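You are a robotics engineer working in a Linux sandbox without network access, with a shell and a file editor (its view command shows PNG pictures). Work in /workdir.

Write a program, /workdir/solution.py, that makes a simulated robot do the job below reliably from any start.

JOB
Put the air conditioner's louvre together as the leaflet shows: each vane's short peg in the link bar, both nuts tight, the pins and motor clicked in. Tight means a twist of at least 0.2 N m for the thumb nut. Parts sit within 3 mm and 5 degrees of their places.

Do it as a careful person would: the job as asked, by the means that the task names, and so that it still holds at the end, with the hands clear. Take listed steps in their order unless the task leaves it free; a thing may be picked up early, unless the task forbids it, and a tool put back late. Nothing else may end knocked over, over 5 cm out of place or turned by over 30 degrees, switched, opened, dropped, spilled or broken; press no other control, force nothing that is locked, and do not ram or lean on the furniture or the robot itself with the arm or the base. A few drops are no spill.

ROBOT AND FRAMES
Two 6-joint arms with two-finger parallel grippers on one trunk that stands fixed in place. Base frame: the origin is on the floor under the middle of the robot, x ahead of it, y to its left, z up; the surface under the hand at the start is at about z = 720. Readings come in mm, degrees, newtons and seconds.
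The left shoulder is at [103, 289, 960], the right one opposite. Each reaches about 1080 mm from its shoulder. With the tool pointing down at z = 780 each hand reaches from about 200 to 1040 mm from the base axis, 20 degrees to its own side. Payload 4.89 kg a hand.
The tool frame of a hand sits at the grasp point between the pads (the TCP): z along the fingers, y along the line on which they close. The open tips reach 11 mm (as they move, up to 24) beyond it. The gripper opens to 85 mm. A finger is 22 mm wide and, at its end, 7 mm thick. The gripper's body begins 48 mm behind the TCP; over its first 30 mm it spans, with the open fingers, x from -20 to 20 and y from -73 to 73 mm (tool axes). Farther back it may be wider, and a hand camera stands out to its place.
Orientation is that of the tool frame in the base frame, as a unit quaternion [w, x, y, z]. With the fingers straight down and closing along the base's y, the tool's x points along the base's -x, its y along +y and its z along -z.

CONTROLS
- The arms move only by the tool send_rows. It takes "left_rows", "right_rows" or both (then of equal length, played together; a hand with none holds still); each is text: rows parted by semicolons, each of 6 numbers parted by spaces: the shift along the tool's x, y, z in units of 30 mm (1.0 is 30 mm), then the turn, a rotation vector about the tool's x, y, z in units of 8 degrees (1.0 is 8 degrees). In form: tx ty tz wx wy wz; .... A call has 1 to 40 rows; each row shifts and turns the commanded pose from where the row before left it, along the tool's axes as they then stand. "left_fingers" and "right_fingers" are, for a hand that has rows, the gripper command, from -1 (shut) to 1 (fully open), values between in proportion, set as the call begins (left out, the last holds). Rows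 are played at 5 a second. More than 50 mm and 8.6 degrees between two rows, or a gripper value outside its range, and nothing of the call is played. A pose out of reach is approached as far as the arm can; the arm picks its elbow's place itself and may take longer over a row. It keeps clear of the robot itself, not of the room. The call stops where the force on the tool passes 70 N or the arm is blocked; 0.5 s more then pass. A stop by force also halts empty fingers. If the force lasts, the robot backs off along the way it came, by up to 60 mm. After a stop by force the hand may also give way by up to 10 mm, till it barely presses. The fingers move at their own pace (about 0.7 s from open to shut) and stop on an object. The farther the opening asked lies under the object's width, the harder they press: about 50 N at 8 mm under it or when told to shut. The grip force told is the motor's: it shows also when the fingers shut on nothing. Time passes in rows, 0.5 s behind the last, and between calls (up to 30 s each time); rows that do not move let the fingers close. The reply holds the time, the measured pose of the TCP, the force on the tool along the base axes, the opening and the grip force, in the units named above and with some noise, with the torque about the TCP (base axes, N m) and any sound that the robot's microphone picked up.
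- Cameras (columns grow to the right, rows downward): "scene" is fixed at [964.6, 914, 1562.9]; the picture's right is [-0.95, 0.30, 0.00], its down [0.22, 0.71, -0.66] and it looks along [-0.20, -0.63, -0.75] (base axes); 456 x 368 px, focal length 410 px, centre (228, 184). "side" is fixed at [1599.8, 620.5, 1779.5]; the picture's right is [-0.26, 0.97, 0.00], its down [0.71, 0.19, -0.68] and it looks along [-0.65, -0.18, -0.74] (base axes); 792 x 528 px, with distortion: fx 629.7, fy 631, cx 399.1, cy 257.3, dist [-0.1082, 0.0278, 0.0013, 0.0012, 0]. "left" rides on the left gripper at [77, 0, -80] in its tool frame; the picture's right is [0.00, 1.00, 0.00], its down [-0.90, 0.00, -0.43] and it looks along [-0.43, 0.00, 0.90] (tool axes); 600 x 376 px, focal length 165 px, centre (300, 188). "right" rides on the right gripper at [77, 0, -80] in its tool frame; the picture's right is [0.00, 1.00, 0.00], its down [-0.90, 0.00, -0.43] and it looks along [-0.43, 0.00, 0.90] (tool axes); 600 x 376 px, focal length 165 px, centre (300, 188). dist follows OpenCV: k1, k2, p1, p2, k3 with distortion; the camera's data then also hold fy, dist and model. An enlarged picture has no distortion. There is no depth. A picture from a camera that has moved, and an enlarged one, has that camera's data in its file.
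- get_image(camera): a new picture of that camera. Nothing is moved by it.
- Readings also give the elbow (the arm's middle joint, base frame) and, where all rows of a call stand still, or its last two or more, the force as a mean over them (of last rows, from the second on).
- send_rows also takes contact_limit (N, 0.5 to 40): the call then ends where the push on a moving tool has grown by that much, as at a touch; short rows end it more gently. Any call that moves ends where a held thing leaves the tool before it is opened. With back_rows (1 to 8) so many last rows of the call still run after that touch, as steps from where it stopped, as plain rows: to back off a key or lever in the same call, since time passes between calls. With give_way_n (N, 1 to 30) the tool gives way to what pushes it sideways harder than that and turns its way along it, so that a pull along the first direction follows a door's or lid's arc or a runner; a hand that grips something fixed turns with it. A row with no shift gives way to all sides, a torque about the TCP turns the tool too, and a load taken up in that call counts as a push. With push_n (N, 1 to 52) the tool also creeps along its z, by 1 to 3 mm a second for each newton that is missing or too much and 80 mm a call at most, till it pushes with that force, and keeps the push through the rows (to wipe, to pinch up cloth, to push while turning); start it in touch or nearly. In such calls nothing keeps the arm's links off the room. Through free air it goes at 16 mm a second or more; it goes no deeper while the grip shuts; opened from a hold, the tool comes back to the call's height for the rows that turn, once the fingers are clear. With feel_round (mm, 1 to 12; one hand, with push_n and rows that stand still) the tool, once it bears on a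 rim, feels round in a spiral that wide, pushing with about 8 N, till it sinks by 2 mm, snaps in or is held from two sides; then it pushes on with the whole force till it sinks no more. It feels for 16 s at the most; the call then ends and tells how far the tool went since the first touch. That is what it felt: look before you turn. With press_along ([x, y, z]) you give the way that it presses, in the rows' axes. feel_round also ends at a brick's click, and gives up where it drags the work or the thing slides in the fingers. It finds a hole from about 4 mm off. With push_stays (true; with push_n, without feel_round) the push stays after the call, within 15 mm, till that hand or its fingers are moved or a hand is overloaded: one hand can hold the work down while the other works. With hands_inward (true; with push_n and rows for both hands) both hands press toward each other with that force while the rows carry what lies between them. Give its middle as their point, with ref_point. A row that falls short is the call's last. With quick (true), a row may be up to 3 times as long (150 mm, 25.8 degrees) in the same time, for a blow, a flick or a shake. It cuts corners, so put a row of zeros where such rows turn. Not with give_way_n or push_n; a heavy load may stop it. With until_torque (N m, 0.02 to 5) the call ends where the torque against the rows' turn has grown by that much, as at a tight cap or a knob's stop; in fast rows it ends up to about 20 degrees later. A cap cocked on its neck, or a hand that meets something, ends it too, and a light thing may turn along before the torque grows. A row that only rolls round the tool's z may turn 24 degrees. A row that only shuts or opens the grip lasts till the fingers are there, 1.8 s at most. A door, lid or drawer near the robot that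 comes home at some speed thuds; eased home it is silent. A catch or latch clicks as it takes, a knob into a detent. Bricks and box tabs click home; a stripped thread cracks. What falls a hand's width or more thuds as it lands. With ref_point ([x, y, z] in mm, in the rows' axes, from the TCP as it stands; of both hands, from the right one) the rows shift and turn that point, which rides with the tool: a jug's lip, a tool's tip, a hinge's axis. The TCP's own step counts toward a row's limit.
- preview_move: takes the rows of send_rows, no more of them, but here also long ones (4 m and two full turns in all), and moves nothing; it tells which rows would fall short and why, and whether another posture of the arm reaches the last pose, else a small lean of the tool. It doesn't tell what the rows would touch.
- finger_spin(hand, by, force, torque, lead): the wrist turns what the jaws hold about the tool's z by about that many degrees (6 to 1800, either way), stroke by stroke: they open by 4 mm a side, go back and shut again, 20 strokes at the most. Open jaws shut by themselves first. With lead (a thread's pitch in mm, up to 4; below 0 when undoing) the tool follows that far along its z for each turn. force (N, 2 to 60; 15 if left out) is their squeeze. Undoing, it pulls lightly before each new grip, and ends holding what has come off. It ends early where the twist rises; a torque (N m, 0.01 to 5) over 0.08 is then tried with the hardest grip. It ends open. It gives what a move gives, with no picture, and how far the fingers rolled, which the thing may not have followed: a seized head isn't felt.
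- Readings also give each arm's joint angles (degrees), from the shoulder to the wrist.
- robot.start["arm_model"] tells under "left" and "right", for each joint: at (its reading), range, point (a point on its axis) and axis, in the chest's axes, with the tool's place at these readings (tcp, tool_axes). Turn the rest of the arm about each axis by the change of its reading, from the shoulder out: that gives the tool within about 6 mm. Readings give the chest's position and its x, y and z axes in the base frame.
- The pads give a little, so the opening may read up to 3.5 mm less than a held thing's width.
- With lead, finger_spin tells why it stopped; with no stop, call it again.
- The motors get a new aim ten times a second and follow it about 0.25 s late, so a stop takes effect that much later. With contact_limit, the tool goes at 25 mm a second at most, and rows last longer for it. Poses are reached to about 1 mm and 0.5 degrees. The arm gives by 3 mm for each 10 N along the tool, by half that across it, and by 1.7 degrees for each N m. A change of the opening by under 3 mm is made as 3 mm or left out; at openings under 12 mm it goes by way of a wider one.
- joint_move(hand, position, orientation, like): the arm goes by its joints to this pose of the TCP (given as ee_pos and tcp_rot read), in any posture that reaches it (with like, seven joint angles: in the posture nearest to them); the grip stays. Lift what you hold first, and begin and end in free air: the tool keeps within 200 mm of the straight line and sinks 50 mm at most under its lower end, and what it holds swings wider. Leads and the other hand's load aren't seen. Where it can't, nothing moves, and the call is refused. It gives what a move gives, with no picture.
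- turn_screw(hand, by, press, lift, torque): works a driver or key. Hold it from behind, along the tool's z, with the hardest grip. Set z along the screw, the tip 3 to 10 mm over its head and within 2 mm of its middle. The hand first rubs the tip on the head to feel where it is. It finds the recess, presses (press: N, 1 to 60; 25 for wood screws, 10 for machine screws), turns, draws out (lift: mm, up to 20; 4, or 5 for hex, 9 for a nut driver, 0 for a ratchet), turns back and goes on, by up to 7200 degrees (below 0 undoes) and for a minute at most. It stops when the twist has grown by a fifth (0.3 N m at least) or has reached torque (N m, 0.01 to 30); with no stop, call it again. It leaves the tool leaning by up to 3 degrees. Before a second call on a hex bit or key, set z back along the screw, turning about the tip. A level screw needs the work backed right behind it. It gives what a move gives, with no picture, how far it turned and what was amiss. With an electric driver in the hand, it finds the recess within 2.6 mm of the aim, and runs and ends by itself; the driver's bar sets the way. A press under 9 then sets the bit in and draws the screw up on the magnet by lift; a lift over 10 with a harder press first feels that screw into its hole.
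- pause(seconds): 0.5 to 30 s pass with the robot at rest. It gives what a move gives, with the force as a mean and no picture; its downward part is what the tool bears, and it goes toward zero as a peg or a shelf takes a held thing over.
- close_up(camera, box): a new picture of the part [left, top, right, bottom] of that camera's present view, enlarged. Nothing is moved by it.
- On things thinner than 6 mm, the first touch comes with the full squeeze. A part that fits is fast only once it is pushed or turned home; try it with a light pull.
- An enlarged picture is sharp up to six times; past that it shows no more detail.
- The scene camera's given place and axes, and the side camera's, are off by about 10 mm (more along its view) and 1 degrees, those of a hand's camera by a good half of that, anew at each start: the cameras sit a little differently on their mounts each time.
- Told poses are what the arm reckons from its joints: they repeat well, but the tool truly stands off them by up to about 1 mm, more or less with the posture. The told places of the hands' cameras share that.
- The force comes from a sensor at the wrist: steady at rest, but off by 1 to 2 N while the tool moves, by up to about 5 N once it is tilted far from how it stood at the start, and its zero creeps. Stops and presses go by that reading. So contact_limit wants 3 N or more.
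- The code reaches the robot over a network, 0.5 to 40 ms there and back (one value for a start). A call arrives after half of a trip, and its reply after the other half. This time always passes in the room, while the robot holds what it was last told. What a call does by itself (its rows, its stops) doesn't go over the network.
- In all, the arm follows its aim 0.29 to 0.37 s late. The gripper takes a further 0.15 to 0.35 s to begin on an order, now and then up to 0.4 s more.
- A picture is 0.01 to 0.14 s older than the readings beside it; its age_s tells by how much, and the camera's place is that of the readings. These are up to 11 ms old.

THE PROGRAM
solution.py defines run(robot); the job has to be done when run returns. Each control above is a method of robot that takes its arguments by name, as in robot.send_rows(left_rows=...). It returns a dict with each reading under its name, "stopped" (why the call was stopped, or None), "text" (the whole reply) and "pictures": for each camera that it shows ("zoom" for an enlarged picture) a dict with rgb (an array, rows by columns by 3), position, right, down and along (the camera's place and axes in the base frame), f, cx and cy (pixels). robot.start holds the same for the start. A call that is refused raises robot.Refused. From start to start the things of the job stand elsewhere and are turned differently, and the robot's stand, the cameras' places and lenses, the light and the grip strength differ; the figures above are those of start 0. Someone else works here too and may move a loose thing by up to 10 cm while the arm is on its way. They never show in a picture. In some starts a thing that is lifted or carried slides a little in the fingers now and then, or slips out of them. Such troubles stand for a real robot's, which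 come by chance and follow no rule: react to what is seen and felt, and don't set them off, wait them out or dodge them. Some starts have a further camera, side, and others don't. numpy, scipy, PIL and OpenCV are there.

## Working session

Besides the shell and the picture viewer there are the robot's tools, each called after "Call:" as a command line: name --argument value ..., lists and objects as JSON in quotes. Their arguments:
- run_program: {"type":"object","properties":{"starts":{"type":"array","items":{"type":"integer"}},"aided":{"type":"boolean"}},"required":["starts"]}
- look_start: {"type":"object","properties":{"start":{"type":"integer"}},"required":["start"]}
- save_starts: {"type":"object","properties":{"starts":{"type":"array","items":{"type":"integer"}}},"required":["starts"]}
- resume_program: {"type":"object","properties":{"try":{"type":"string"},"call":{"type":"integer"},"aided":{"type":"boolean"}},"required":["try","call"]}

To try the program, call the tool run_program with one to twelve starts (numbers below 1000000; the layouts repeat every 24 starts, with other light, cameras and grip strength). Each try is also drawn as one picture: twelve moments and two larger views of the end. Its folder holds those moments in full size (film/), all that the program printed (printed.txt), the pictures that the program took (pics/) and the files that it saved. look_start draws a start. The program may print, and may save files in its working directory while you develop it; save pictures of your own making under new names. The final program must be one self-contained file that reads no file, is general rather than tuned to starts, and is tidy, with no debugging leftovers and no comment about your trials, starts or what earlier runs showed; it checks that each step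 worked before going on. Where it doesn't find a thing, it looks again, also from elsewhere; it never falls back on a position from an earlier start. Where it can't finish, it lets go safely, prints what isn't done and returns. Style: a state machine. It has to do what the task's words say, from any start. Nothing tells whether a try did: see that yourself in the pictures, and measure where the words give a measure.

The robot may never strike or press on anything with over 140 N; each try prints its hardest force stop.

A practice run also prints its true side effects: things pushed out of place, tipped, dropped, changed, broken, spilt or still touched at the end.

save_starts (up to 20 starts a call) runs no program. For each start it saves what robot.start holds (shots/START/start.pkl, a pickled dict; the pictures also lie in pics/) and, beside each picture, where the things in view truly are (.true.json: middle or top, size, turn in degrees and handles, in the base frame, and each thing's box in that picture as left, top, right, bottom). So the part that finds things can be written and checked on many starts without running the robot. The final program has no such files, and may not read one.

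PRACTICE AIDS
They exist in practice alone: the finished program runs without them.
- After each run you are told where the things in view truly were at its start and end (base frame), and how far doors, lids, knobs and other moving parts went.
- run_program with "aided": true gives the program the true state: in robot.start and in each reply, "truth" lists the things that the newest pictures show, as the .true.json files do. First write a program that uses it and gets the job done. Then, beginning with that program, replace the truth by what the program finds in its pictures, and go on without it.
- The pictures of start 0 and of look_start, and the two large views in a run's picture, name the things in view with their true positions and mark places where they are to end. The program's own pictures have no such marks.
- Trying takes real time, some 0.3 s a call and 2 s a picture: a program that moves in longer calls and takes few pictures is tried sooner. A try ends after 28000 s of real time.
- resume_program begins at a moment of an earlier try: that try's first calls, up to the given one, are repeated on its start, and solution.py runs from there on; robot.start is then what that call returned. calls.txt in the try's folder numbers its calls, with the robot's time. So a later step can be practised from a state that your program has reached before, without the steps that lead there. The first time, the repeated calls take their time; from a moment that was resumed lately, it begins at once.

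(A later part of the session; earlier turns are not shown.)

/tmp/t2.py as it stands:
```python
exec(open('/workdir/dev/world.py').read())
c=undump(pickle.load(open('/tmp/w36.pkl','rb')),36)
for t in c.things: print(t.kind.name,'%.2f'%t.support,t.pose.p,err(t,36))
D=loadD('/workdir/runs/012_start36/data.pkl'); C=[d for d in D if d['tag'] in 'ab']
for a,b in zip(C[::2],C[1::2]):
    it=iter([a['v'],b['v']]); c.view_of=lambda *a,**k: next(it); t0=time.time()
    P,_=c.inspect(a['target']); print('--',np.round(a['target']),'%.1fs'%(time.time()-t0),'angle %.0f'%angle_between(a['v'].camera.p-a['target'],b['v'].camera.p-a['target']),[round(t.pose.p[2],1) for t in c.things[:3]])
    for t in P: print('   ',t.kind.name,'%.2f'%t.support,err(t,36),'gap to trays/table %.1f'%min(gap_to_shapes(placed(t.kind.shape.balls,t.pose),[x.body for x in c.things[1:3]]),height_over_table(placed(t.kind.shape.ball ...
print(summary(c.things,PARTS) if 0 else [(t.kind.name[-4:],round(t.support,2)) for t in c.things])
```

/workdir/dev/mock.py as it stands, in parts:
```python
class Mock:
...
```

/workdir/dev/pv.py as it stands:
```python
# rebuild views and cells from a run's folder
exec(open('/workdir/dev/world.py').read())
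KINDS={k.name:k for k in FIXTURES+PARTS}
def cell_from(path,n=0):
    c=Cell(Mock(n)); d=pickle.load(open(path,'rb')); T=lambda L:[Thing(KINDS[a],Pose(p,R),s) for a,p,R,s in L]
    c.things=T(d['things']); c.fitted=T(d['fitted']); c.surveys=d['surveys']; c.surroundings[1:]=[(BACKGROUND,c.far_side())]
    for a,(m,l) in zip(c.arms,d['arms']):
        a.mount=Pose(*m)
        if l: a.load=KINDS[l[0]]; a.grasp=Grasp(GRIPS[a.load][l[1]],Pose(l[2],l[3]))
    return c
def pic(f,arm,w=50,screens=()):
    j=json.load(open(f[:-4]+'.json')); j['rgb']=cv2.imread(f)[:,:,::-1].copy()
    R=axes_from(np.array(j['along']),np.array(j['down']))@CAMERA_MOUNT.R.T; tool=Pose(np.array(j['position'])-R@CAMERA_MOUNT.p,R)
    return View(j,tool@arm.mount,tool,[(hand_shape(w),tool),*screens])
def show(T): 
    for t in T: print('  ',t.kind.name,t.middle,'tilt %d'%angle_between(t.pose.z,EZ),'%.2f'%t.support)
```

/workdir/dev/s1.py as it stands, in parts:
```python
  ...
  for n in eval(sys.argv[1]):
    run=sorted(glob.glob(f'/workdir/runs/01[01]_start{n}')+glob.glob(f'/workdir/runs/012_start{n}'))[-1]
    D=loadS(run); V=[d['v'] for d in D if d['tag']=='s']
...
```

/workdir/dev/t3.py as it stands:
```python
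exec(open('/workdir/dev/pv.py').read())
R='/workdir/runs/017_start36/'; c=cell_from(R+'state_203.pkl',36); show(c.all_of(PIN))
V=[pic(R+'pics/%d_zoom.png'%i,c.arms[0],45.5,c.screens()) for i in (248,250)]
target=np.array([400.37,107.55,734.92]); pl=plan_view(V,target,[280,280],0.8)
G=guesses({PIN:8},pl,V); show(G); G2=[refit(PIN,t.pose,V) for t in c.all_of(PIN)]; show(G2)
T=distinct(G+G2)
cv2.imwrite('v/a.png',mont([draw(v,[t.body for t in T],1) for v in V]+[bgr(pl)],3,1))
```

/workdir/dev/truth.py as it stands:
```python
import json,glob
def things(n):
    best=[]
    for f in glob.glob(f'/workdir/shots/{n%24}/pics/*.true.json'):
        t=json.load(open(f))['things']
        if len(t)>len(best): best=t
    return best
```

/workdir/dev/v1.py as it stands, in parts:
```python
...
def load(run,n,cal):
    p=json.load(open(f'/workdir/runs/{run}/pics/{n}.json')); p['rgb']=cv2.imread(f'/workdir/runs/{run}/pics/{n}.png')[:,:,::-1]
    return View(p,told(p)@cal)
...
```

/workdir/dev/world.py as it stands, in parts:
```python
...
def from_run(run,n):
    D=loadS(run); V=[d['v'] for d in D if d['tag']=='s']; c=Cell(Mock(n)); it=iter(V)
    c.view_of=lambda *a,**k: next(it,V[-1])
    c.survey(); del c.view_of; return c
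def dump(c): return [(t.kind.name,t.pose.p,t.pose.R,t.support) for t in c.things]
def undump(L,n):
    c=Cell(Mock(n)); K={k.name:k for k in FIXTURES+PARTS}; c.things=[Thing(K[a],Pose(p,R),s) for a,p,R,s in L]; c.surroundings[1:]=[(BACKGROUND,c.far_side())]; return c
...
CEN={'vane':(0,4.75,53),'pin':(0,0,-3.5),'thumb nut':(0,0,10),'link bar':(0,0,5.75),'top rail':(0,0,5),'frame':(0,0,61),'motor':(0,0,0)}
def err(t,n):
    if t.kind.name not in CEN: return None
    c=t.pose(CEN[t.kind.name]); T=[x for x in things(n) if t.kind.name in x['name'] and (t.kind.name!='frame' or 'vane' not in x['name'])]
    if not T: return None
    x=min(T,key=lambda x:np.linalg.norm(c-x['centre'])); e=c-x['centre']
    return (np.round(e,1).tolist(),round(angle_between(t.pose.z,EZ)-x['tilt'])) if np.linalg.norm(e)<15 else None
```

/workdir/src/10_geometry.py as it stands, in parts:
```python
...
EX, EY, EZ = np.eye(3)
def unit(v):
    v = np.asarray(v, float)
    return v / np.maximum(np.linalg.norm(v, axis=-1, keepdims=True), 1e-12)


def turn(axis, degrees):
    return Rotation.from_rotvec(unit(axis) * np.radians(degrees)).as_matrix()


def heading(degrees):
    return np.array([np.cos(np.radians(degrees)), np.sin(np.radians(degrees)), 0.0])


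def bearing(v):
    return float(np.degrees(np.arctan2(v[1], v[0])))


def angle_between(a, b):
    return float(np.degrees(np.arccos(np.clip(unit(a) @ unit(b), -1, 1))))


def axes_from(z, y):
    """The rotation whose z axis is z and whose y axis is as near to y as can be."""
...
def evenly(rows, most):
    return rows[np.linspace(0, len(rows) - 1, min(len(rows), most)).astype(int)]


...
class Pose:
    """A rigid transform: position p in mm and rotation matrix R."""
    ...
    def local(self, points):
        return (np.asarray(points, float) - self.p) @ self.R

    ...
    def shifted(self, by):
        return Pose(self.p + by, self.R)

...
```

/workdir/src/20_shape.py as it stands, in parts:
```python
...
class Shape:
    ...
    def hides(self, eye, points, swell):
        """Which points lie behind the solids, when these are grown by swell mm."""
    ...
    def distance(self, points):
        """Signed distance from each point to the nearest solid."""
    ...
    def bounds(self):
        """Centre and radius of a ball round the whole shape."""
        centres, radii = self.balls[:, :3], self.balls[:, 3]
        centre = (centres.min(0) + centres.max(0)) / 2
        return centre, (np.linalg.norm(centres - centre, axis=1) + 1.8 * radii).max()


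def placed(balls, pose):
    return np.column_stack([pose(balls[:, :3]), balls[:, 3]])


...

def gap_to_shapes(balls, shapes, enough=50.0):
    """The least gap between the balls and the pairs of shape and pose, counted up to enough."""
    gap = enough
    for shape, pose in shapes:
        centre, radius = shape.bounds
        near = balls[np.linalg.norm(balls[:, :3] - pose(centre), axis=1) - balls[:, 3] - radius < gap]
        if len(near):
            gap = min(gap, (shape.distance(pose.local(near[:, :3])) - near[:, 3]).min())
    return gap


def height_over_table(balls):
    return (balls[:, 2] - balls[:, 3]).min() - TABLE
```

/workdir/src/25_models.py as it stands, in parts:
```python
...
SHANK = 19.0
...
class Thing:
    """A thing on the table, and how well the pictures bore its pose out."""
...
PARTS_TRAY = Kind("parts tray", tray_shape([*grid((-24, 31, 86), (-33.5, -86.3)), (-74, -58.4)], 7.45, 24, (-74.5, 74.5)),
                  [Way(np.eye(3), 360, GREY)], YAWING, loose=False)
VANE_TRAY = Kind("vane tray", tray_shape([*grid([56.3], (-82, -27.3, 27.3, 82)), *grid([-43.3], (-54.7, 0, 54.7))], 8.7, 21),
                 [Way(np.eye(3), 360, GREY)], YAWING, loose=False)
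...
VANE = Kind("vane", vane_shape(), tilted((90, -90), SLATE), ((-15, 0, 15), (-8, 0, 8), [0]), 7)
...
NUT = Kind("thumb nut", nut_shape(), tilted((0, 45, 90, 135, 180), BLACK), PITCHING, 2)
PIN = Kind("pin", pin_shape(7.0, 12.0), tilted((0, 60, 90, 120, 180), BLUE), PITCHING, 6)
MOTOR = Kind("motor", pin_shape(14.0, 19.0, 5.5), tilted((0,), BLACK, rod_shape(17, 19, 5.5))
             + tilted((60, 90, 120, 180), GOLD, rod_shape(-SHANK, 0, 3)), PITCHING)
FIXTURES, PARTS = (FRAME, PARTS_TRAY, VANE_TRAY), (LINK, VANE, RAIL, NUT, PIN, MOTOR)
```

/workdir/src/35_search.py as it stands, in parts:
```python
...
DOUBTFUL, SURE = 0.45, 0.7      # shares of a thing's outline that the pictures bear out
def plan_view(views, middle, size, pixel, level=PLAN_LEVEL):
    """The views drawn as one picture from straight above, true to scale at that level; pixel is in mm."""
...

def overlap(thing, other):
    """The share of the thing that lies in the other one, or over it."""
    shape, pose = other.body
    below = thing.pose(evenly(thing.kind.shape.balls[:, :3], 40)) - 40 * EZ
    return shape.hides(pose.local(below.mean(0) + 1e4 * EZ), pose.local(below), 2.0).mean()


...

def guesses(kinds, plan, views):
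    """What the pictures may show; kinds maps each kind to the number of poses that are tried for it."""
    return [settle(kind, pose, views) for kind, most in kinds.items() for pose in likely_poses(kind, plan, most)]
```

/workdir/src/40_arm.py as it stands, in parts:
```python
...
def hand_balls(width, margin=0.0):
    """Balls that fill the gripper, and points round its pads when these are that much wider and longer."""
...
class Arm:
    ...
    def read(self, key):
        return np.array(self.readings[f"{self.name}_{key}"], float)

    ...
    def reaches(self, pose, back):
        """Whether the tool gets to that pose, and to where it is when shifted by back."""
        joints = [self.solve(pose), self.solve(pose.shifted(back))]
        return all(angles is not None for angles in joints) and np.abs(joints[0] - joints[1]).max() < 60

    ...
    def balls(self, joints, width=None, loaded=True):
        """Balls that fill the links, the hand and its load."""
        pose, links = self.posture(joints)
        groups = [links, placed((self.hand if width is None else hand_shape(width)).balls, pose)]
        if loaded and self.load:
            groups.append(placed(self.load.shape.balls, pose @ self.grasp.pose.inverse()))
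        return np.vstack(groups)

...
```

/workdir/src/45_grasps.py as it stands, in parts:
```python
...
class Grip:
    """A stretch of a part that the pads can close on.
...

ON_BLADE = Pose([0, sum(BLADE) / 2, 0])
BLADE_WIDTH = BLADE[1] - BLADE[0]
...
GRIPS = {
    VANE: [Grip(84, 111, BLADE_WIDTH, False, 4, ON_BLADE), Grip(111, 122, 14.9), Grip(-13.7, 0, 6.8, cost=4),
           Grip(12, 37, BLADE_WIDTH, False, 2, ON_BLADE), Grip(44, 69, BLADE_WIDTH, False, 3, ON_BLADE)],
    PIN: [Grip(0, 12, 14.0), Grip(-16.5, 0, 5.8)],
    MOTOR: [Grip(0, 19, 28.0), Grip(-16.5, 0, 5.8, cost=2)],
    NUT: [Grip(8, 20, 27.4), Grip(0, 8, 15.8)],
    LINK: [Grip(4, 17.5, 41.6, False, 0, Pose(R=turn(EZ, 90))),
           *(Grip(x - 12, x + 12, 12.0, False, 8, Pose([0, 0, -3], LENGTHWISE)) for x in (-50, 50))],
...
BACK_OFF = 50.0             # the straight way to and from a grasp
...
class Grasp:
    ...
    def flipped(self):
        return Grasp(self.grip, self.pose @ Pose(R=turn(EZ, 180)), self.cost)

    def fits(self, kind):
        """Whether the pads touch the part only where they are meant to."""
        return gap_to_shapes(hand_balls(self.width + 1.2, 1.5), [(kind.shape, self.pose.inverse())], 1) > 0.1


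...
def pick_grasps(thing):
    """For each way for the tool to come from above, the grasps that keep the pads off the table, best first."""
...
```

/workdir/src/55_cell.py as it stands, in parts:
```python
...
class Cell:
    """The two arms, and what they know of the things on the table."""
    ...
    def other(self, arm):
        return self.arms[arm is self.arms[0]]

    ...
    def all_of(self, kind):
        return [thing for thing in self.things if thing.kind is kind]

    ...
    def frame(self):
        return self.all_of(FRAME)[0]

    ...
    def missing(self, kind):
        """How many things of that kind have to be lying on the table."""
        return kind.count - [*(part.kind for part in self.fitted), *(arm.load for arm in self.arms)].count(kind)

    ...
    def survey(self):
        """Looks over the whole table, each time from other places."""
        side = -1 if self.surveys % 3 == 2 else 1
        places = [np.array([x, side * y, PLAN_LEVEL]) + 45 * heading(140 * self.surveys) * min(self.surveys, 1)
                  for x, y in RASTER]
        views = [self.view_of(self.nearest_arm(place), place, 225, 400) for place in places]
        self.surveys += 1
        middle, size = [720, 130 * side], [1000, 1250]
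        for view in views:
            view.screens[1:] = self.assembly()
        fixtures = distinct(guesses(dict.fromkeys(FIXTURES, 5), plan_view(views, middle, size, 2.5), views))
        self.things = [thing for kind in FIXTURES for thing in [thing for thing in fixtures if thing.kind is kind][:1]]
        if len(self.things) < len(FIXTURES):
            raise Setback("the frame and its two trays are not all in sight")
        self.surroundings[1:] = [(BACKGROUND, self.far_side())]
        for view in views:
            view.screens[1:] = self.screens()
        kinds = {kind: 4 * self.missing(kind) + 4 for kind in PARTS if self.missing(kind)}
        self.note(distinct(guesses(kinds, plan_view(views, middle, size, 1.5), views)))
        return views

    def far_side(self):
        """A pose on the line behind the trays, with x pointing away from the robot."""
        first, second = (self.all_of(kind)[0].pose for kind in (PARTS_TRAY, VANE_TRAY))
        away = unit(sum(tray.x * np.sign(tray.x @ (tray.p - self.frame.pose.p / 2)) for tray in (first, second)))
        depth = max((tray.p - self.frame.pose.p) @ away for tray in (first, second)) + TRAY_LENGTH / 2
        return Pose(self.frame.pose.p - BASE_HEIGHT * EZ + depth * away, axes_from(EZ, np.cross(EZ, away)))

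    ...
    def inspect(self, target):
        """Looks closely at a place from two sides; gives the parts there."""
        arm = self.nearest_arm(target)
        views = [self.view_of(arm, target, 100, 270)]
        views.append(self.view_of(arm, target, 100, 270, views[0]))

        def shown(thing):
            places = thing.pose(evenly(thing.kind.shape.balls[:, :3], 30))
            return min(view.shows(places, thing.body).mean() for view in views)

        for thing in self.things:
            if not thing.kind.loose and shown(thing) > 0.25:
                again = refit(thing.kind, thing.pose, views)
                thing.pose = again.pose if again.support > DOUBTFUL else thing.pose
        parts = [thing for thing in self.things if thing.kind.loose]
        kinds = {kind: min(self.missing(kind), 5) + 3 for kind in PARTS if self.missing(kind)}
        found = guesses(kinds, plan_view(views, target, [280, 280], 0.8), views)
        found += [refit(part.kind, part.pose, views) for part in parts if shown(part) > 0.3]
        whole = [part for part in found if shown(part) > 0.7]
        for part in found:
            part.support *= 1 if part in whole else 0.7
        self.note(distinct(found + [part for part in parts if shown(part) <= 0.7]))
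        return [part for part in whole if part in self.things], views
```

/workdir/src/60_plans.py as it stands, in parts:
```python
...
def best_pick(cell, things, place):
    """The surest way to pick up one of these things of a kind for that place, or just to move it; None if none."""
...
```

View /workdir/v/a.png

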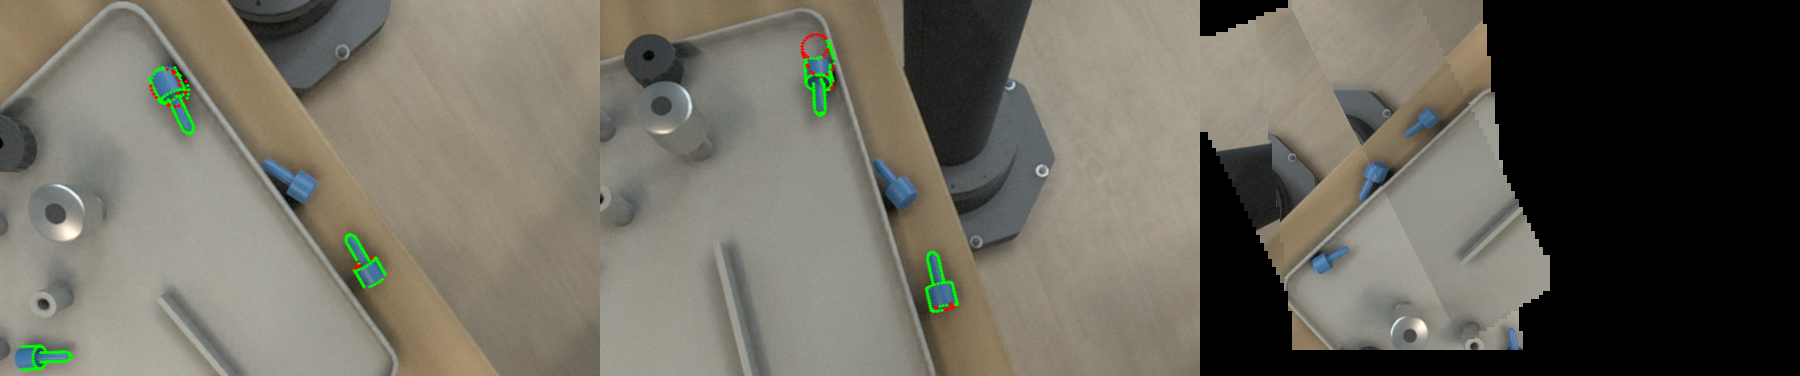

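```bash
cd /workdir && python3 - <<'E'
p='src/35_search.py'; s=open(p).read()
a=s.index("def overlap("); b=s.index("def guesses(")
s=s[:a]+'''def overlap(thing, other, eye):
    """The share of the thing that lies in the other one, or in line with it as seen from the eye."""
    shape, pose = other.body
    places = thing.pose(evenly(thing.kind.shape.balls[:, :3], 40))
    return shape.hides(pose.local(eye), pose.local(places + 50 * unit(places - eye)), 2.0).mean()


def distinct(guesses, views):
    """The guesses that are borne out and are not another reading of a surer one; the surest first."""
    things = []
    for thing in sorted(guesses, key=lambda thing: -thing.support):
        eyes = [thing.middle + 1e4 * EZ]
        if thing.support < SURE:
            eyes += sorted((view.camera.p for view in views), key=lambda eye: np.linalg.norm(eye - thing.middle))[:2]
        rivals = [other for other in things if 0.4 < other.kind.shape.bounds[1] / thing.kind.shape.bounds[1] < 2.5]
        if thing.support > DOUBTFUL and all(overlap(thing, other, eye) < 0.6 for other in rivals for eye in eyes):
            things.append(thing)
    return things


'''+s[b:]
open(p,'w').write(s)
p='src/55_cell.py'; s=open(p).read()
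s=s.replace("plan_view(views, middle, size, 2.5), views))","plan_view(views, middle, size, 2.5), views), views)")
s=s.replace("plan_view(views, middle, size, 1.5), views)))","plan_view(views, middle, size, 1.5), views), views))")
s=s.replace("""        kinds = {kind: min(self.missing(kind), 5) + 3 for kind in PARTS if self.missing(kind)}
        found = guesses(kinds, plan_view(views, target, [280, 280], 0.8), views)
""","""        kinds = {kind: 2 * self.missing(kind) + 2 for kind in PARTS if self.missing(kind)}
        found = [part for view in views for part in guesses(kinds, plan_view([view], target, [280, 280], 0.8), views)]
""")
s=s.replace("if shown(part) <= 0.7]))","if shown(part) <= 0.7], views))")
open(p,'w').write(s)
p='dev/t3.py'; s=open(p).read()
s=s.replace("G=guesses({PIN:8},pl,V)","t0=time.time(); G=[t for v in V for t in guesses({PIN:14},plan_view([v],target,[280,280],.8),V)]; print(time.time()-t0)").replace("distinct(G+G2)","distinct(G+G2,V); print(); show(T)").replace("; show(G)","").replace("; show(G2)","")
open(p,'w').write(s)
E
python3 dev/t3.py; ls dev/*.pkl; cat dev/r1.py; cat dev/t2.py
```

```text
   pin [516.34 -90.57 730.95] tilt 88 0.94
   pin [400.37 107.55 734.92] tilt 7 0.92
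   pin [515.48 -32.17 730.65] tilt 89 0.91
   pin [ 421.25 -107.66  727.67] tilt 88 0.88
   pin [433.58 145.72 727.11] tilt 90 0.87
   pin [367.82  40.87 729.65] tilt 88 0.86
1.1602332592010498

   pin [367.69  41.24 731.15] tilt 89 0.98
   pin [518.22 -35.83 721.64] tilt 89 0.97
   pin [394.49  98.55 727.45] tilt 88 0.90
   pin [432.56 145.85 726.84] tilt 89 0.88
dev/cal_start0.pkl
dev/mounts.pkl
exec(open('/workdir/dev/lib0.py').read())
import json,glob
def things(n):
    best=[]
    for f in glob.glob(f'/workdir/shots/{n}/pics/*.true.json'):
        t=json.load(open(f))['things']
        if len(t)>len(best): best=t
    return best
def ok(h,p,R): return any(q[4]>10 and abs(q[0])<120 and q[2]>12 for q in ik(h,p,R))
if __name__=='__main__':
  for n in range(24):
    T=things(n); f=T[0]; c=np.array(f['centre'][:2]); u=np.array([np.cos(np.radians(f['yaw'])),np.sin(np.radians(f['yaw']))])
    dl=[np.linalg.norm(c+s*137*u-[60,420]) for s in(1,-1)]; dr=[np.linalg.norm(c+s*137*u-[60,-420]) for s in(1,-1)]
    out=[]
    for t in T:
        if t['name']=='louvre vane':
            c=np.array(t['centre']); a=np.array([np.cos(np.radians(t['yaw'])),np.sin(np.radians(t['yaw'])),0])
            rad=unit(np.r_[c[:2]-[60,420],0])
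            a=a*np.sign(a@rad); best=None
            for lean in range(0,66,5):
                for roll in(0,):
                    y=np.cross([0,0,1],a); z=a*np.sin(np.radians(lean))-np.array([0,0,1])*np.cos(np.radians(lean))
                    p=c-a*35; p[2]=727; p=p-z*22
                    if ok('left',p,frame_zy(z,-y)) and best is None: best=lean
            out.append('%d/%d:%s'%(np.linalg.norm(c[:2]-[60,420]),np.degrees(np.arccos(a@rad)),best))
    print(n,'L',np.round(dl),'R',np.round(dr),' '.join(o for o in out if not o.endswith(':0')))
exec(open('/workdir/dev/base.py').read())
class Fake:
    def __init__(s,fs): s.fs=list(fs)
    def close_up(s,**k):
        f=s.fs.pop(0); p=json.load(open(f[:-3]+'json')); p['rgb']=cv2.imread(f)[:,:,::-1]; return dict(pictures=dict(zoom=p))
M={}
for run in sorted(glob.glob('/workdir/runs/01[01]_*')):
    fs=sorted(glob.glob(run+'/pics/*zoom.png'))[:4]; r=Fake(fs)
    for h in('left','right'):
        a=Arm(r,h,{h+'_ee_pos':[0,0,0],h+'_tcp_rot':[1,0,0,0],h+'_grip_width':85.2}); t=time.time(); q=a.calibrate(); tw=CAMERA_MOUNT.twist_to(a.mount)
        print(run[-7:],h,'%.2f'%q,tw[:3],np.degrees(tw[3:]),'%.1f'%(time.time()-t)); M[run,h]=(a.mount.p,a.mount.R)
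pickle.dump(M,open('/workdir/dev/mounts.pkl','wb'))
```

```bash
cd /workdir && cat > dev/t4.py <<'E'
exec(open('/workdir/dev/pv.py').read())
import os
W={}
for n in range(24,48):
    run=sorted(glob.glob(f'/workdir/runs/01[01]_start{n}'))[-1]
    try: c=from_run(run,n); W[n%24]=dump(c)
    except Exception as e: print(n,repr(e)); continue
    print(n%24,[len(c.all_of(k)) for k in PARTS],'bad',[(t.kind.name,round(t.support,2),err(t,n)) for t in c.things if t.kind.name in CEN and (err(t,n) is None or abs(err(t,n)[1])>12 or np.abs(err(t,n)[0]).max()>6)],flush=True)
pickle.dump(W,open('/workdir/dev/worlds.pkl','wb'))
E
time python3 dev/t4.py
```

```text
24 Setback('the frame and its two trays are not all in sight')
1 [1, 7, 1, 2, 6, 0] bad [('vane', np.float64(0.58), None), ('thumb nut', np.float64(0.8), ([-1.0, -0.5, -2.9], 13)), ('pin', np.float64(0.79), None), ('pin', np.float64(0.74), None)]
2 [1, 7, 1, 2, 6, 1] bad [('vane', np.float64(0.63), ([3.5, -0.1, 13.2], -5)), ('vane', np.float64(0.63), None), ('thumb nut', np.float64(0.9), None), ('pin', np.float64(0.9), None), ('pin', np.float64(0.83), None), ('motor', np.float64(0.59), None)]
3 [1, 6, 1, 2, 6, 1] bad [('vane', np.float64(0.49), None), ('pin', np.float64(0.92), None), ('pin', np.float64(0.88), None), ('pin', np.float64(0.87), ([-3.5, 0.0, -7.4], 5)), ('motor', np.float64(0.78), None)]
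4 [1, 7, 1, 2, 6, 1] bad [('vane', np.float64(0.68), None), ('vane', np.float64(0.66), None), ('vane', np.float64(0.56), None), ('thumb nut', np.float64(0.87), ([-0.4, -2.2, 12.6], 14)), ('pin', np.float64(0.98), None), ('pin', np.float64(0.86), None), ('motor', np.float64(0.69), None)]
5 [1, 7, 1, 2, 6, 1] bad [('vane', np.float64(0.63), None), ('vane', np.float64(0.61), None), ('vane', np.float64(0.48), None), ('pin', np.float64(0.88), None), ('pin', np.float64(0.85), ([-4.9, 8.9, 7.9], -70)), ('pin', np.float64(0.81), None), ('motor', np.float64(0.75), None)]
6 [1, 7, 1, 2, 6, 0] bad [('vane', np.float64(0.76), ([-3.1, -5.9, -7.5], 6)), ('vane', np.float64(0.76), ([-6.9, -0.6, -2.6], -2)), ('pin', np.float64(0.95), None), ('pin', np.float64(0.86), None)]
7 [1, 7, 1, 2, 6, 0] bad [('vane', np.float64(0.46), None), ('pin', np.float64(0.93), None), ('pin', np.float64(0.84), None)]
8 [1, 7, 1, 2, 5, 1] bad [('frame', np.float64(0.86), None), ('vane', np.float64(0.7), None), ('pin', np.float64(0.99), None), ('pin', np.float64(0.96), None), ('pin', np.float64(0.94), ([5.5, -10.5, 6.3], -79)), ('motor', np.float64(0.76), None)]
9 [1, 7, 1, 2, 5, 1] bad [('vane', np.float64(0.46), None), ('thumb nut', np.float64(0.59), ([-3.6, -7.3, -5.7], 33)), ('pin', np.float64(1.0), ([-8.9, 0.7, 8.4], -81)), ('pin', np.float64(0.95), None), ('motor', np.float64(0.71), None)]
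10 [1, 7, 1, 2, 6, 1] bad [('pin', np.float64(1.0), ([8.6, -3.6, 11.6], -89)), ('pin', np.float64(0.9), None), ('motor', np.float64(0.71), None)]
11 [1, 7, 1, 2, 6, 1] bad [('vane', np.float64(0.65), None), ('pin', np.float64(0.92), None), ('pin', np.float64(0.75), None), ('motor', np.float64(0.59), None)]
36 FileNotFoundError(2, 'No such file or directory')
37 FileNotFoundError(2, 'No such file or directory')
38 FileNotFoundError(2, 'No such file or directory')
39 FileNotFoundError(2, 'No such file or directory')
40 FileNotFoundError(2, 'No such file or directory')
41 FileNotFoundError(2, 'No such file or directory')
42 FileNotFoundError(2, 'No such file or directory')
43 FileNotFoundError(2, 'No such file or directory')
44 FileNotFoundError(2, 'No such file or directory')
45 FileNotFoundError(2, 'No such file or directory')
46 FileNotFoundError(2, 'No such file or directory')
47 FileNotFoundError(2, 'No such file or directory')
real	2m17.013s
user	2m15.080s
sys	0m0.984s
```

```bash
cd /workdir && ls runs/011_start37 runs/011_start37/pics | head -50; cat runs/011_start37/printed.txt | cut -c1-300; tail -25 runs/010_start25/solution.py; python3 - <<'E'
exec(open('/workdir/dev/truth.py').read())
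print([(len(things(n)),sum(t['name']=='louvre vane' for t in things(n))) for n in range(24)]); print(things(8)[0])
E
```

```text
runs/011_start37:
calls.txt
film
film.png
pics
printed.txt
solution.py

runs/011_start37/pics:
000_left.json
000_left.png
000_right.json
000_right.png
000_scene.json
000_scene.png
000_side.json
000_side.png
001_zoom.json
001_zoom.png
002_zoom.json
002_zoom.png
003_zoom.json
003_zoom.png
004_zoom.json
004_zoom.png
008_zoom.json
008_zoom.png
Traceback (most recent call last):
  File "solution.py", line 1075, in run
    t=time.process_time(); views,fx,parts=c.survey(); print('survey cpu',time.process_time()-t,'wall',time.time()-t0)
                                          ~~~~~~~~^^
  File "solution.py", line 1059, in survey
    views = [self.view_of(self.nearest_arm(place), place, 225, 400) for place in places]
             ~~~~~~~~~~~~^^^^^^^^^^^^^^^^^^^^^^^^^^^^^^^^^^^^^^^^^^
  File "solution.py", line 1050, in view_of
    self.travel(arm, self.vantage(arm, target, distance, earlier))
    ~~~~~~~~~~~^^^^^^^^^^^^^^^^^^^^^^^^^^^^^^^^^^^^^^^^^^^^^^^^^^^
  File "solution.py", line 1026, in travel
    self.go(arm, joints)
    ~~~~~~~^^^^^^^^^^^^^
  File "solution.py", line 1011, in go
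    raise Setback(f"the {arm.name} arm has no clear way")
<run_path>.Setback: the right arm has no clear way
    d.shapes=[block_at([0,0,720],0,[400,-600,0],[1300,800,170])]
    T=robot.start['truth']; T=T['things'] if isinstance(T,dict) else T
    for a in(L,R):
        q=a.calibrate(); tw=CAMERA_MOUNT.twist_to(a.mount); print(a.name,q,tw[:3],np.degrees(tw[3:]))
    def top(a,X,dist,half,tag,lean=0):
        X=np.array([*X[:2],730.]); rad=bearing(X-a.base)
        for b in sorted((-30,-15,0,15,30,45),key=abs):
            P=viewpoint(X,b,dist,lean,18)
            if a.solve(P) is not None:
                if d.travel(a,P):
                    c=a.pose@a.mount; d.keep(a.look_at(X+np.array([c.y,-c.y])*half),tag,a); return
        print('no view',X)
    d.travel(L,pointing_down([500,550,1020],180))
    top(R,(450,-170),410,215,'s'); top(R,(740,-200),410,215,'s')
    d.travel(R,pointing_down([420,-420,1000],-20))
    top(L,(500,200),410,215,'s'); top(L,(760,300),410,215,'s'); top(L,(960,470),410,215,'s')
    c=np.mean([t['centre'] for t in T if t['name']=='louvre vane'],0); print(c)
    u=heading(bearing(c-L.base)+90)
    for s in(1,-1):
        P=None
        for b in (bearing(c-L.base)+s*25,):
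            P=viewpoint(c,b,360,22,18)
            if d.travel(L,P):
                k=L.pose@L.mount; d.keep(L.look_at(c+np.array([k.y,-k.y])*160),'v',L)
    d.save()
[(16, 7), (16, 7), (16, 7), (16, 7), (16, 7), (16, 7), (16, 7), (16, 7), (16, 7), (16, 7), (16, 7), (16, 7), (16, 7), (16, 7), (16, 7), (16, 7), (16, 7), (16, 7), (16, 7), (16, 7), (16, 7), (16, 7), (16, 7), (16, 7)]
{'name': 'louvre frame', 'centre': [837.0, 143.0, 805.0], 'size': [300.0, 84.0, 170.0], 'yaw': 161.0, 'tilt': 0, 'foot_top_z': [720.0, 890.0], 'box': [318, 234, 460, 308]}
```

```bash
cd /workdir && cat > dev/t5.py <<'E'
exec(open('/workdir/dev/pv.py').read())
c=Cell(Mock(0)); L=c.arms[0]
for n in range(24):
    out=[]; T=things(n); f=T[0]; u=heading(f['yaw']); fc=np.array([*f['centre'][:2],960.])
    for t in T:
        if t['name']!='louvre vane': continue
        ce=np.array(t['centre']); d=np.linalg.norm((ce-L.base)[:2])
        if d<900: continue
        res=''
        for s in (1,-1):
            a=heading(t['yaw'])*s; R=axes_from(a,np.cross(EZ,a))@turn(EZ,10); p=Pose(ce-R@np.array([0,4.75,53]),R)
            p=p.shifted(-min(0,height_over_table(placed(VANE.shape.balls,p))-0)*EZ); th=Thing(VANE,p); k=0
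            for gs in pick_grasps(th):
                g=next((g for g in gs[:14] if g.fits(VANE)),None)
                if g: k+=any(L.reaches(p@h.pose,-BACK_OFF*(p@h.pose).z) for h in (g,g.flipped()))
            res+='%d,'%k
        out.append('%d/%d[%s]'%(d,min(angle_between(a,(ce-L.base)*[1,1,0]),angle_between(-a,(ce-L.base)*[1,1,0])),res[:-1]))
    print(n,'frame',f['centre'][:2],f['yaw'],[int(np.linalg.norm(fc+s*137*u-L.base)) for s in(1,-1)],' '.join(out),flush=True)
E
time python3 dev/t5.py
```

```text
0 frame [768.0, 241.0] 145.0 [604, 859] 998/42[5,0]
1 frame [763.0, 237.0] -43.0 [849, 609] 921/35[4,11] 1036/43[0,2]
2 frame [695.0, 154.0] -66.0 [793, 596] 976/42[0,8]
3 frame [771.0, 103.0] 122.0 [669, 895] 914/11[11,10] 1005/38[1,6] 974/42[9,0] 924/56[12,3]
4 frame [750.0, 214.0] -9.0 [856, 584] 931/35[10,3] 922/52[8,13] 962/5[6,7]
5 frame [620.0, 2.0] 91.0 [624, 790] 
6 frame [726.0, 147.0] 106.0 [643, 811] 909/23[12,10] 959/6[8,8] 916/31[8,13] 1011/38[1,1]
7 frame [783.0, 204.0] 109.0 [683, 841] 958/37[9,1] 931/21[8,12] 1022/43[0,3]
8 frame [837.0, 143.0] 161.0 [687, 961] 935/31[11,8] 924/42[6,11] 979/12[0,1] 920/42[10,12] 1050/7[0,0]
9 frame [738.0, 246.0] -76.0 [774, 646] 944/31[3,10] 938/22[0,4]
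10 frame [786.0, 202.0] 140.0 [634, 885] 983/44[8,3] 917/30[8,13]
11 frame [717.0, 212.0] -80.0 [762, 637] 931/61[2,13]
12 frame [771.0, 234.0] 142.0 [611, 862] 1030/44[0,2] 941/37[8,11] 925/41[5,13] 1014/74[0,0]
13 frame [716.0, 180.0] 136.0 [575, 825] 948/39[2,10] 918/62[7,14]
14 frame [694.0, 239.0] -105.0 [675, 671] 979/39[0,8] 1034/44[0,2] 935/34[7,12]
15 frame [745.0, 212.0] 142.0 [590, 845] 1001/29[0,4]
16 frame [734.0, 179.0] 57.0 [759, 697] 982/47[0,8] 907/32[8,13] 1012/46[0,5]
17 frame [722.0, 177.0] -51.0 [825, 591] 1020/32[1,2] 965/44[9,0] 980/48[0,8]
18 frame [800.0, 106.0] 118.0 [702, 914] 1053/9[1,2] 914/0[12,12] 997/22[2,3]
19 frame [677.0, 229.0] -49.0 [765, 534] 924/31[8,12] 962/10[3,1] 1037/39[0,2] 1005/43[2,2]
20 frame [723.0, 179.0] -166.0 [596, 822] 952/63[13,2] 954/37[9,2] 961/32[0,3]
21 frame [735.0, 197.0] 106.0 [643, 796] 917/36[8,14] 972/38[9,0] 1022/38[0,3] 1034/40[1,1]
22 frame [725.0, 166.0] -73.0 [803, 636] 1025/42[3,0] 977/39[8,0]
23 frame [687.0, 199.0] 142.0 [536, 795] 951/19[8,10] 963/38[1,9] 958/29[7,4]
real	0m52.697s
user	0m52.447s
sys	0m0.082s
```

```bash
cd /workdir && cat > dev/t6.py <<'E'
exec(open('/workdir/dev/pv.py').read())
c=Cell(Mock(0)); L=c.arms[0]
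for d,ang in ((980,42),(1030,42),(1030,10),(1014,74)):
  for s in (1,-1):
    ce=np.array([60+d,420,731.5]); a=heading(ang)*s; R=axes_from(a,np.cross(EZ,a))@turn(EZ,18); p=Pose(ce-R@np.array([0,4.75,53]),R); p.p[2]=731.5; th=Thing(VANE,p); out=[]
    for gs in pick_grasps(th):
        i=next((i for i,g in enumerate(gs) if g.fits(VANE)),None)
        if i is None: continue
        g=gs[i]
        ok=[L.reaches(p@h.pose,-BACK_OFF*(p@h.pose).z) and height_over_table(placed(hand_balls(round(g.width+7)),p@h.pose))>4 for h in (g,g.flipped())]
        if any(ok): out.append('g%d/%d/%d:i%d c%d'%(GRIPS[VANE].index(g.grip),angle_between(g.pose.z,-EZ),90-angle_between((p@g.pose).y,EZ),i,g.cost))
    print(d,ang,'peg near' if s>0 else 'hub near',out)
E
python3 dev/t6.py
```

```text
980 42 peg near []
980 42 hub near ['g1/89/-11:i25 c10']
1030 42 peg near []
1030 42 hub near []
1030 10 peg near []
1030 10 hub near []
1014 74 peg near []
1014 74 hub near []
```

```bash
cd /workdir && cat > dev/t6.py <<'E'
exec(open('/workdir/dev/pv.py').read())
c=Cell(Mock(0)); L=c.arms[0]
for d,ang in ((980,42),(1030,42),(1030,10),(1014,74)):
  for s in (1,-1):
    ce=np.array([60+d,420,731.5]); a=heading(ang)*s; R=axes_from(a,np.cross(EZ,a))@turn(EZ,18); p=Pose(ce-R@np.array([0,4.75,53]),R); p.p[2]=731.5; th=Thing(VANE,p); out=[]
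    for gs0 in pick_grasps(th):
      for flip in (0,1):
        gs=[g.flipped() for g in gs0] if flip else gs0
        t=p@gs[0].pose
        if not L.reaches(t,-20*t.z): continue
        i=next((i for i,g in enumerate(gs) if height_over_table(placed(hand_balls(round(g.width+7)),p@g.pose))>4.5 and g.fits(VANE)),None)
        out.append('g%d/%d/%d%s:'%(GRIPS[VANE].index(gs[0].grip),angle_between(gs[0].pose.z,-EZ),90-angle_between(t.y,EZ),'f'*flip)+('-' if i is None else 'i%d c%d'%(i,gs[i].cost)))
    print(d,ang,'peg near' if s>0 else 'hub near',out)
E
python3 dev/t6.py
```

```text
980 42 peg near ['g1/119/11:-', 'g1/119/-12f:-', 'g1/135/11:-', 'g1/135/-12f:-', 'g2/75/25:-', 'g2/75/-25f:-', 'g2/89/11:i45 c16', 'g2/89/-12f:i45 c16', 'g2/89/25:-', 'g2/89/-25f:-', 'g2/105/0:i52 c16', 'g2/105/0f:i52 c16', 'g2/105/11:-', 'g2/105/-12f:-', 'g2/105/25:-', 'g2/105/-25f:-', 'g2/119/0:-', 'g2/119/0f:-', 'g2/119/11:-', 'g2/119/-12f:-', 'g2/119/-11:-', 'g2/119/11f:-', 'g2/119/25:-', 'g2/119/-25f:-', 'g2/135/0:-', 'g2/135/0f:-', 'g2/135/11:-', 'g2/135/-12f:-', 'g2/135/-11:-', 'g2/135/11f:-']
980 42 hub near ['g0/89/-18:-', 'g0/89/17f:-', 'g1/45/0:-', 'g1/45/0f:-', 'g1/45/11:-', 'g1/45/-11f:-', 'g1/45/-11:-', 'g1/45/11f:-', 'g1/59/0:-', 'g1/59/0f:-', 'g1/59/11:-', 'g1/59/-11f:-', 'g1/59/-11:-', 'g1/59/11f:-', 'g1/75/0:-', 'g1/75/0f:-', 'g1/75/-11:-', 'g1/75/11f:-', 'g1/89/-11:i25 c10', 'g1/89/11f:i25 c10', 'g1/89/-25:-', 'g1/89/24f:-', 'g2/45/0:-', 'g2/45/0f:-', 'g2/45/-11:-', 'g2/45/11f:-', 'g2/59/-11:-', 'g2/59/11f:-', 'g2/59/-25:-', 'g2/59/24f:-', 'g2/75/-25:-', 'g2/75/24f:-']
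1030 42 peg near ['g2/89/25:-', 'g2/89/-25f:-', 'g2/105/11:-', 'g2/105/-12f:-', 'g2/105/25:-', 'g2/105/-25f:-', 'g2/119/0:-', 'g2/119/0f:-', 'g2/119/11:-', 'g2/119/-12f:-', 'g2/119/25:-', 'g2/119/-25f:-', 'g2/135/0:-', 'g2/135/0f:-', 'g2/135/11:-', 'g2/135/-12f:-', 'g2/135/-11:-', 'g2/135/11f:-']
1030 42 hub near ['g1/45/0:-', 'g1/45/0f:-', 'g1/45/11:-', 'g1/45/-11f:-', 'g1/45/-11:-', 'g1/45/11f:-', 'g1/59/0:-', 'g1/59/0f:-', 'g1/59/-11:-', 'g1/59/11f:-', 'g1/75/-11:-', 'g1/75/11f:-', 'g1/89/-25:-', 'g1/89/24f:-']
1030 10 peg near ['g2/105/0f:i52 c16', 'g2/105/-11f:-', 'g2/105/11f:-', 'g2/105/-25f:-', 'g2/119/0f:-', 'g2/119/-12f:-', 'g2/119/11f:-', 'g2/119/25:-', 'g2/119/-25f:-', 'g2/119/24f:-', 'g2/135/0f:-', 'g2/135/11:-', 'g2/135/-12f:-', 'g2/135/11f:-']
1030 10 hub near ['g1/45/0:-', 'g1/45/11:-', 'g1/45/-11:-', 'g1/45/11f:-', 'g1/59/0:-', 'g1/59/11:-', 'g1/59/-11:-', 'g1/75/0:-', 'g1/75/11:-', 'g1/75/-11:-']
1014 74 peg near ['g2/75/25:-', 'g2/75/-25f:-', 'g2/89/25:-', 'g2/89/-25f:-', 'g2/105/25:-', 'g2/105/-25f:-', 'g2/119/25:-', 'g2/119/-25f:-']
1014 74 hub near ['g1/89/-25:-', 'g1/89/24f:-', 'g2/59/-25:-', 'g2/59/24f:-', 'g2/75/-25:-', 'g2/75/24f:-']
```

```bash
cd /workdir && cat > dev/t7.py <<'E'
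exec(open('/workdir/dev/pv.py').read())
W=pickle.load(open('dev/worlds.pkl','rb'))
c=cell_from('runs/015_start36/state_154.pkl'); 
import os
for f in sorted(glob.glob('runs/013_start36/state_*.pkl'),key=os.path.getmtime)[:1]: W[12]=dump(cell_from(f))
for n,L in W.items():
    c=undump(L,n); t0=time.time(); out=[]; vt=c.all_of(VANE_TRAY)[0].pose; pt=c.all_of(PARTS_TRAY)[0].pose
    for k in PARTS:
        for t in sorted(c.all_of(k),key=lambda t:np.linalg.norm(t.middle-c.arms[0].base)):
            if t.support<.55: c.things.remove(t); continue
            p=best_pick(c,[t],None)
            if not p: out.append('%s q%.2f d%d in tray %s tilt %d'%(k.name,t.support,np.linalg.norm((t.middle-c.arms[0].base)[:2]),np.round((vt if k is VANE else pt).local(t.middle)),angle_between(t.pose.z,EZ)))
            c.things.remove(t)
    fs=c.far_side()
    print(n,'vt',np.round(fs.local(vt.p)[:2]),round(bearing(fs.R.T@vt.x)),'pt',np.round(fs.local(pt.p)[:2]),'fr',np.round(fs.local(c.frame.pose.p)[:2]),round(bearing(fs.R.T@c.frame.pose.x)),'base',np.round(fs.local(c.arms[0].base)[:2]),'%.0fs'%(time.time()-t0),*['\n     '+o for o in out],flush=True)
E
time python3 dev/t7.py
```

```text
1 vt [-165.  265.] 0 pt [-167. -373.] fr [-183.   -0.] 3 base [-806. -372.] 20s 
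     vane q0.58 d937 in tray [ 272. -412.   15.] tilt 92 
     vane q0.89 d1035 in tray [ 81. 105.  12.] tilt 92 
     pin q0.58 d576 in tray [-66. -66.   8.] tilt 83
2 vt [-165.  343.] 0 pt [-167. -267.] fr [-170.    0.] -21 base [-807. -265.] 17s 
     pin q0.90 d472 in tray [-172.  -57.    5.] tilt 87 
     pin q0.87 d659 in tray [  7. 136.   6.] tilt 89
3 vt [-165.  326.] 1 pt [-179. -285.] fr [-188.   -0.] 167 base [-917. -272.] 29s 
     pin q0.87 d822 in tray [ 83. -36.  11.] tilt 5
4 vt [-165.  283.] 0 pt [-171. -349.] fr [-174.    0.] 36 base [-809. -341.] 21s 
     pin q0.88 d598 in tray [ -56. -133.    6.] tilt 88 
     pin q0.86 d641 in tray [-11. 140.   6.] tilt 89
5 vt [-182.  318.] -1 pt [-165. -319.] fr [-185.    0.] 92 base [-754.  405.] 20s 
     pin q0.84 d974 in tray [-143. -137.    1.] tilt 88 
     pin q0.81 d988 in tray [-101. -132.    7.] tilt 90 
     pin q0.88 d1043 in tray [ 65. -88.   8.] tilt 91 
     motor q0.75 d960 in tray [ -3. -36.   8.] tilt 91
6 vt [-192.  340.] -2 pt [-165. -284.] fr [-150.    0.] 153 base [-803. -303.] 23s 
     vane q0.93 d848 in tray [-125.   47.    8.] tilt 90 
     vane q0.76 d908 in tray [ 91. -60.  10.] tilt 92 
     pin q0.82 d469 in tray [-171.  -35.    8.] tilt 93
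7 vt [-165.  266.] 1 pt [-166. -360.] fr [-141.    0.] 154 base [-800. -367.] 20s 
     pin q0.93 d649 in tray [ 16. -44.   9.] tilt 88 
     pin q0.85 d707 in tray [74. -7.  9.] tilt 89
8 vt [-165.  304.] 3 pt [-202. -345.] fr [-208.   -0.] -157 base [-939. -300.] 19s 
     vane q0.81 d979 in tray [ 15. -25.  11.] tilt 90 
     vane q0.70 d1040 in tray [ 99. -48.  31.] tilt 96 
     pin q0.86 d588 in tray [-151.   42.   11.] tilt 92 
     pin q0.99 d746 in tray [  -5. -136.    6.] tilt 82
9 vt [-175.  328.] -2 pt [-165. -312.] fr [-160.    0.] -29 base [-752. -374.] 14s 
     vane q0.94 d940 in tray [ 97. -42.   9.] tilt 90 
     pin q0.87 d412 in tray [-178.  -86.    8.] tilt 90
10 vt [-210.  261.] -3 pt [-165. -367.] fr [-159.    0.] -171 base [-803. -401.] 25s 
     pin q1.00 d467 in tray [-187.  127.    4.] tilt 89 
     pin q0.85 d574 in tray [-66. -42.  11.] tilt 89 
     motor q0.71 d700 in tray [ 55. -91.  18.] tilt 87
11 vt [-165.  308.] 0 pt [-171. -322.] fr [-197.   -0.] -36 base [-809. -314.] 30s 
     pin q0.75 d478 in tray [-171.  -99.    8.] tilt 82 
     pin q0.81 d625 in tray [ -23. -106.   13.] tilt 90 
     pin q0.92 d688 in tray [  36. -136.    3.] tilt 91 
     pin q0.86 d719 in tray [ 80. -14.  12.] tilt 89
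12 vt [-172.  253.] 1 pt [-165. -358.] fr [-176.   -0.] -172 base [-802. -382.] 25s 
     pin q0.86 d488 in tray [-149.  -69.   10.] tilt 88 
     pin q0.87 d638 in tray [  -4. -131.    7.] tilt 89
real	4m25.143s
user	4m23.431s
sys	0m0.129s
```

```bash
cd /workdir && python3 - <<'E'
p='src/20_shape.py'; s=open(p).read()
a=s.index("def gap_to_shapes("); b=s.index("def height_over_table(")
s=s[:a]+'''def gaps_to_shapes(balls, shapes, enough=50.0):
    """For each ball its least gap to the pairs of shape and pose, counted up to enough."""
    gaps = np.full(len(balls), float(enough))
    for shape, pose in shapes:
        centre, radius = shape.bounds
        near = np.linalg.norm(balls[:, :3] - pose(centre), axis=1) - balls[:, 3] - radius < gaps
        if near.any():
            gaps[near] = np.minimum(gaps[near], shape.distance(pose.local(balls[near, :3])) - balls[near, 3])
    return gaps


def gap_to_shapes(balls, shapes, enough=50.0):
    return gaps_to_shapes(balls, shapes, enough).min()


'''+s[b:]
open(p,'w').write(s)

p='src/45_grasps.py'; s=open(p).read()
s=s.replace("""    PIN: [Grip(0, 12, 14.0), Grip(-16.5, 0, 5.8)],
    MOTOR: [Grip(0, 19, 28.0), Grip(-16.5, 0, 5.8, cost=2)],
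    NUT: [Grip(8, 20, 27.4), Grip(0, 8, 15.8)],
""","""    PIN: [Grip(0, 12, 14.0), Grip(-16.5, 0, 5.8), *end_to_end(-SHANK, 12)],
    MOTOR: [Grip(0, 19, 28.0), Grip(-16.5, 0, 5.8, cost=2), *end_to_end(-SHANK, 19)],
    NUT: [Grip(8, 20, 27.4), Grip(0, 8, 15.8), *end_to_end(0, 20)],
""")
s=s.replace('''ON_BLADE = Pose(''','''def end_to_end(low, high):
    """The grips on both ends of a round part that reaches from low to high along its z axis."""
    return [Grip(-1, 1, high - low, False, 8, Pose([0, 0, (low + high) / 2], turn(EZ, side) @ turn(EX, 90)))
            for side in (0,)]


ON_BLADE = Pose(''')
open(p,'w').write(s)
E
sed -n 1,30p src/45_grasps.py | head -5
```

```text
# ---------------------------------------------------------------- ways to hold a part

class Grip:
```

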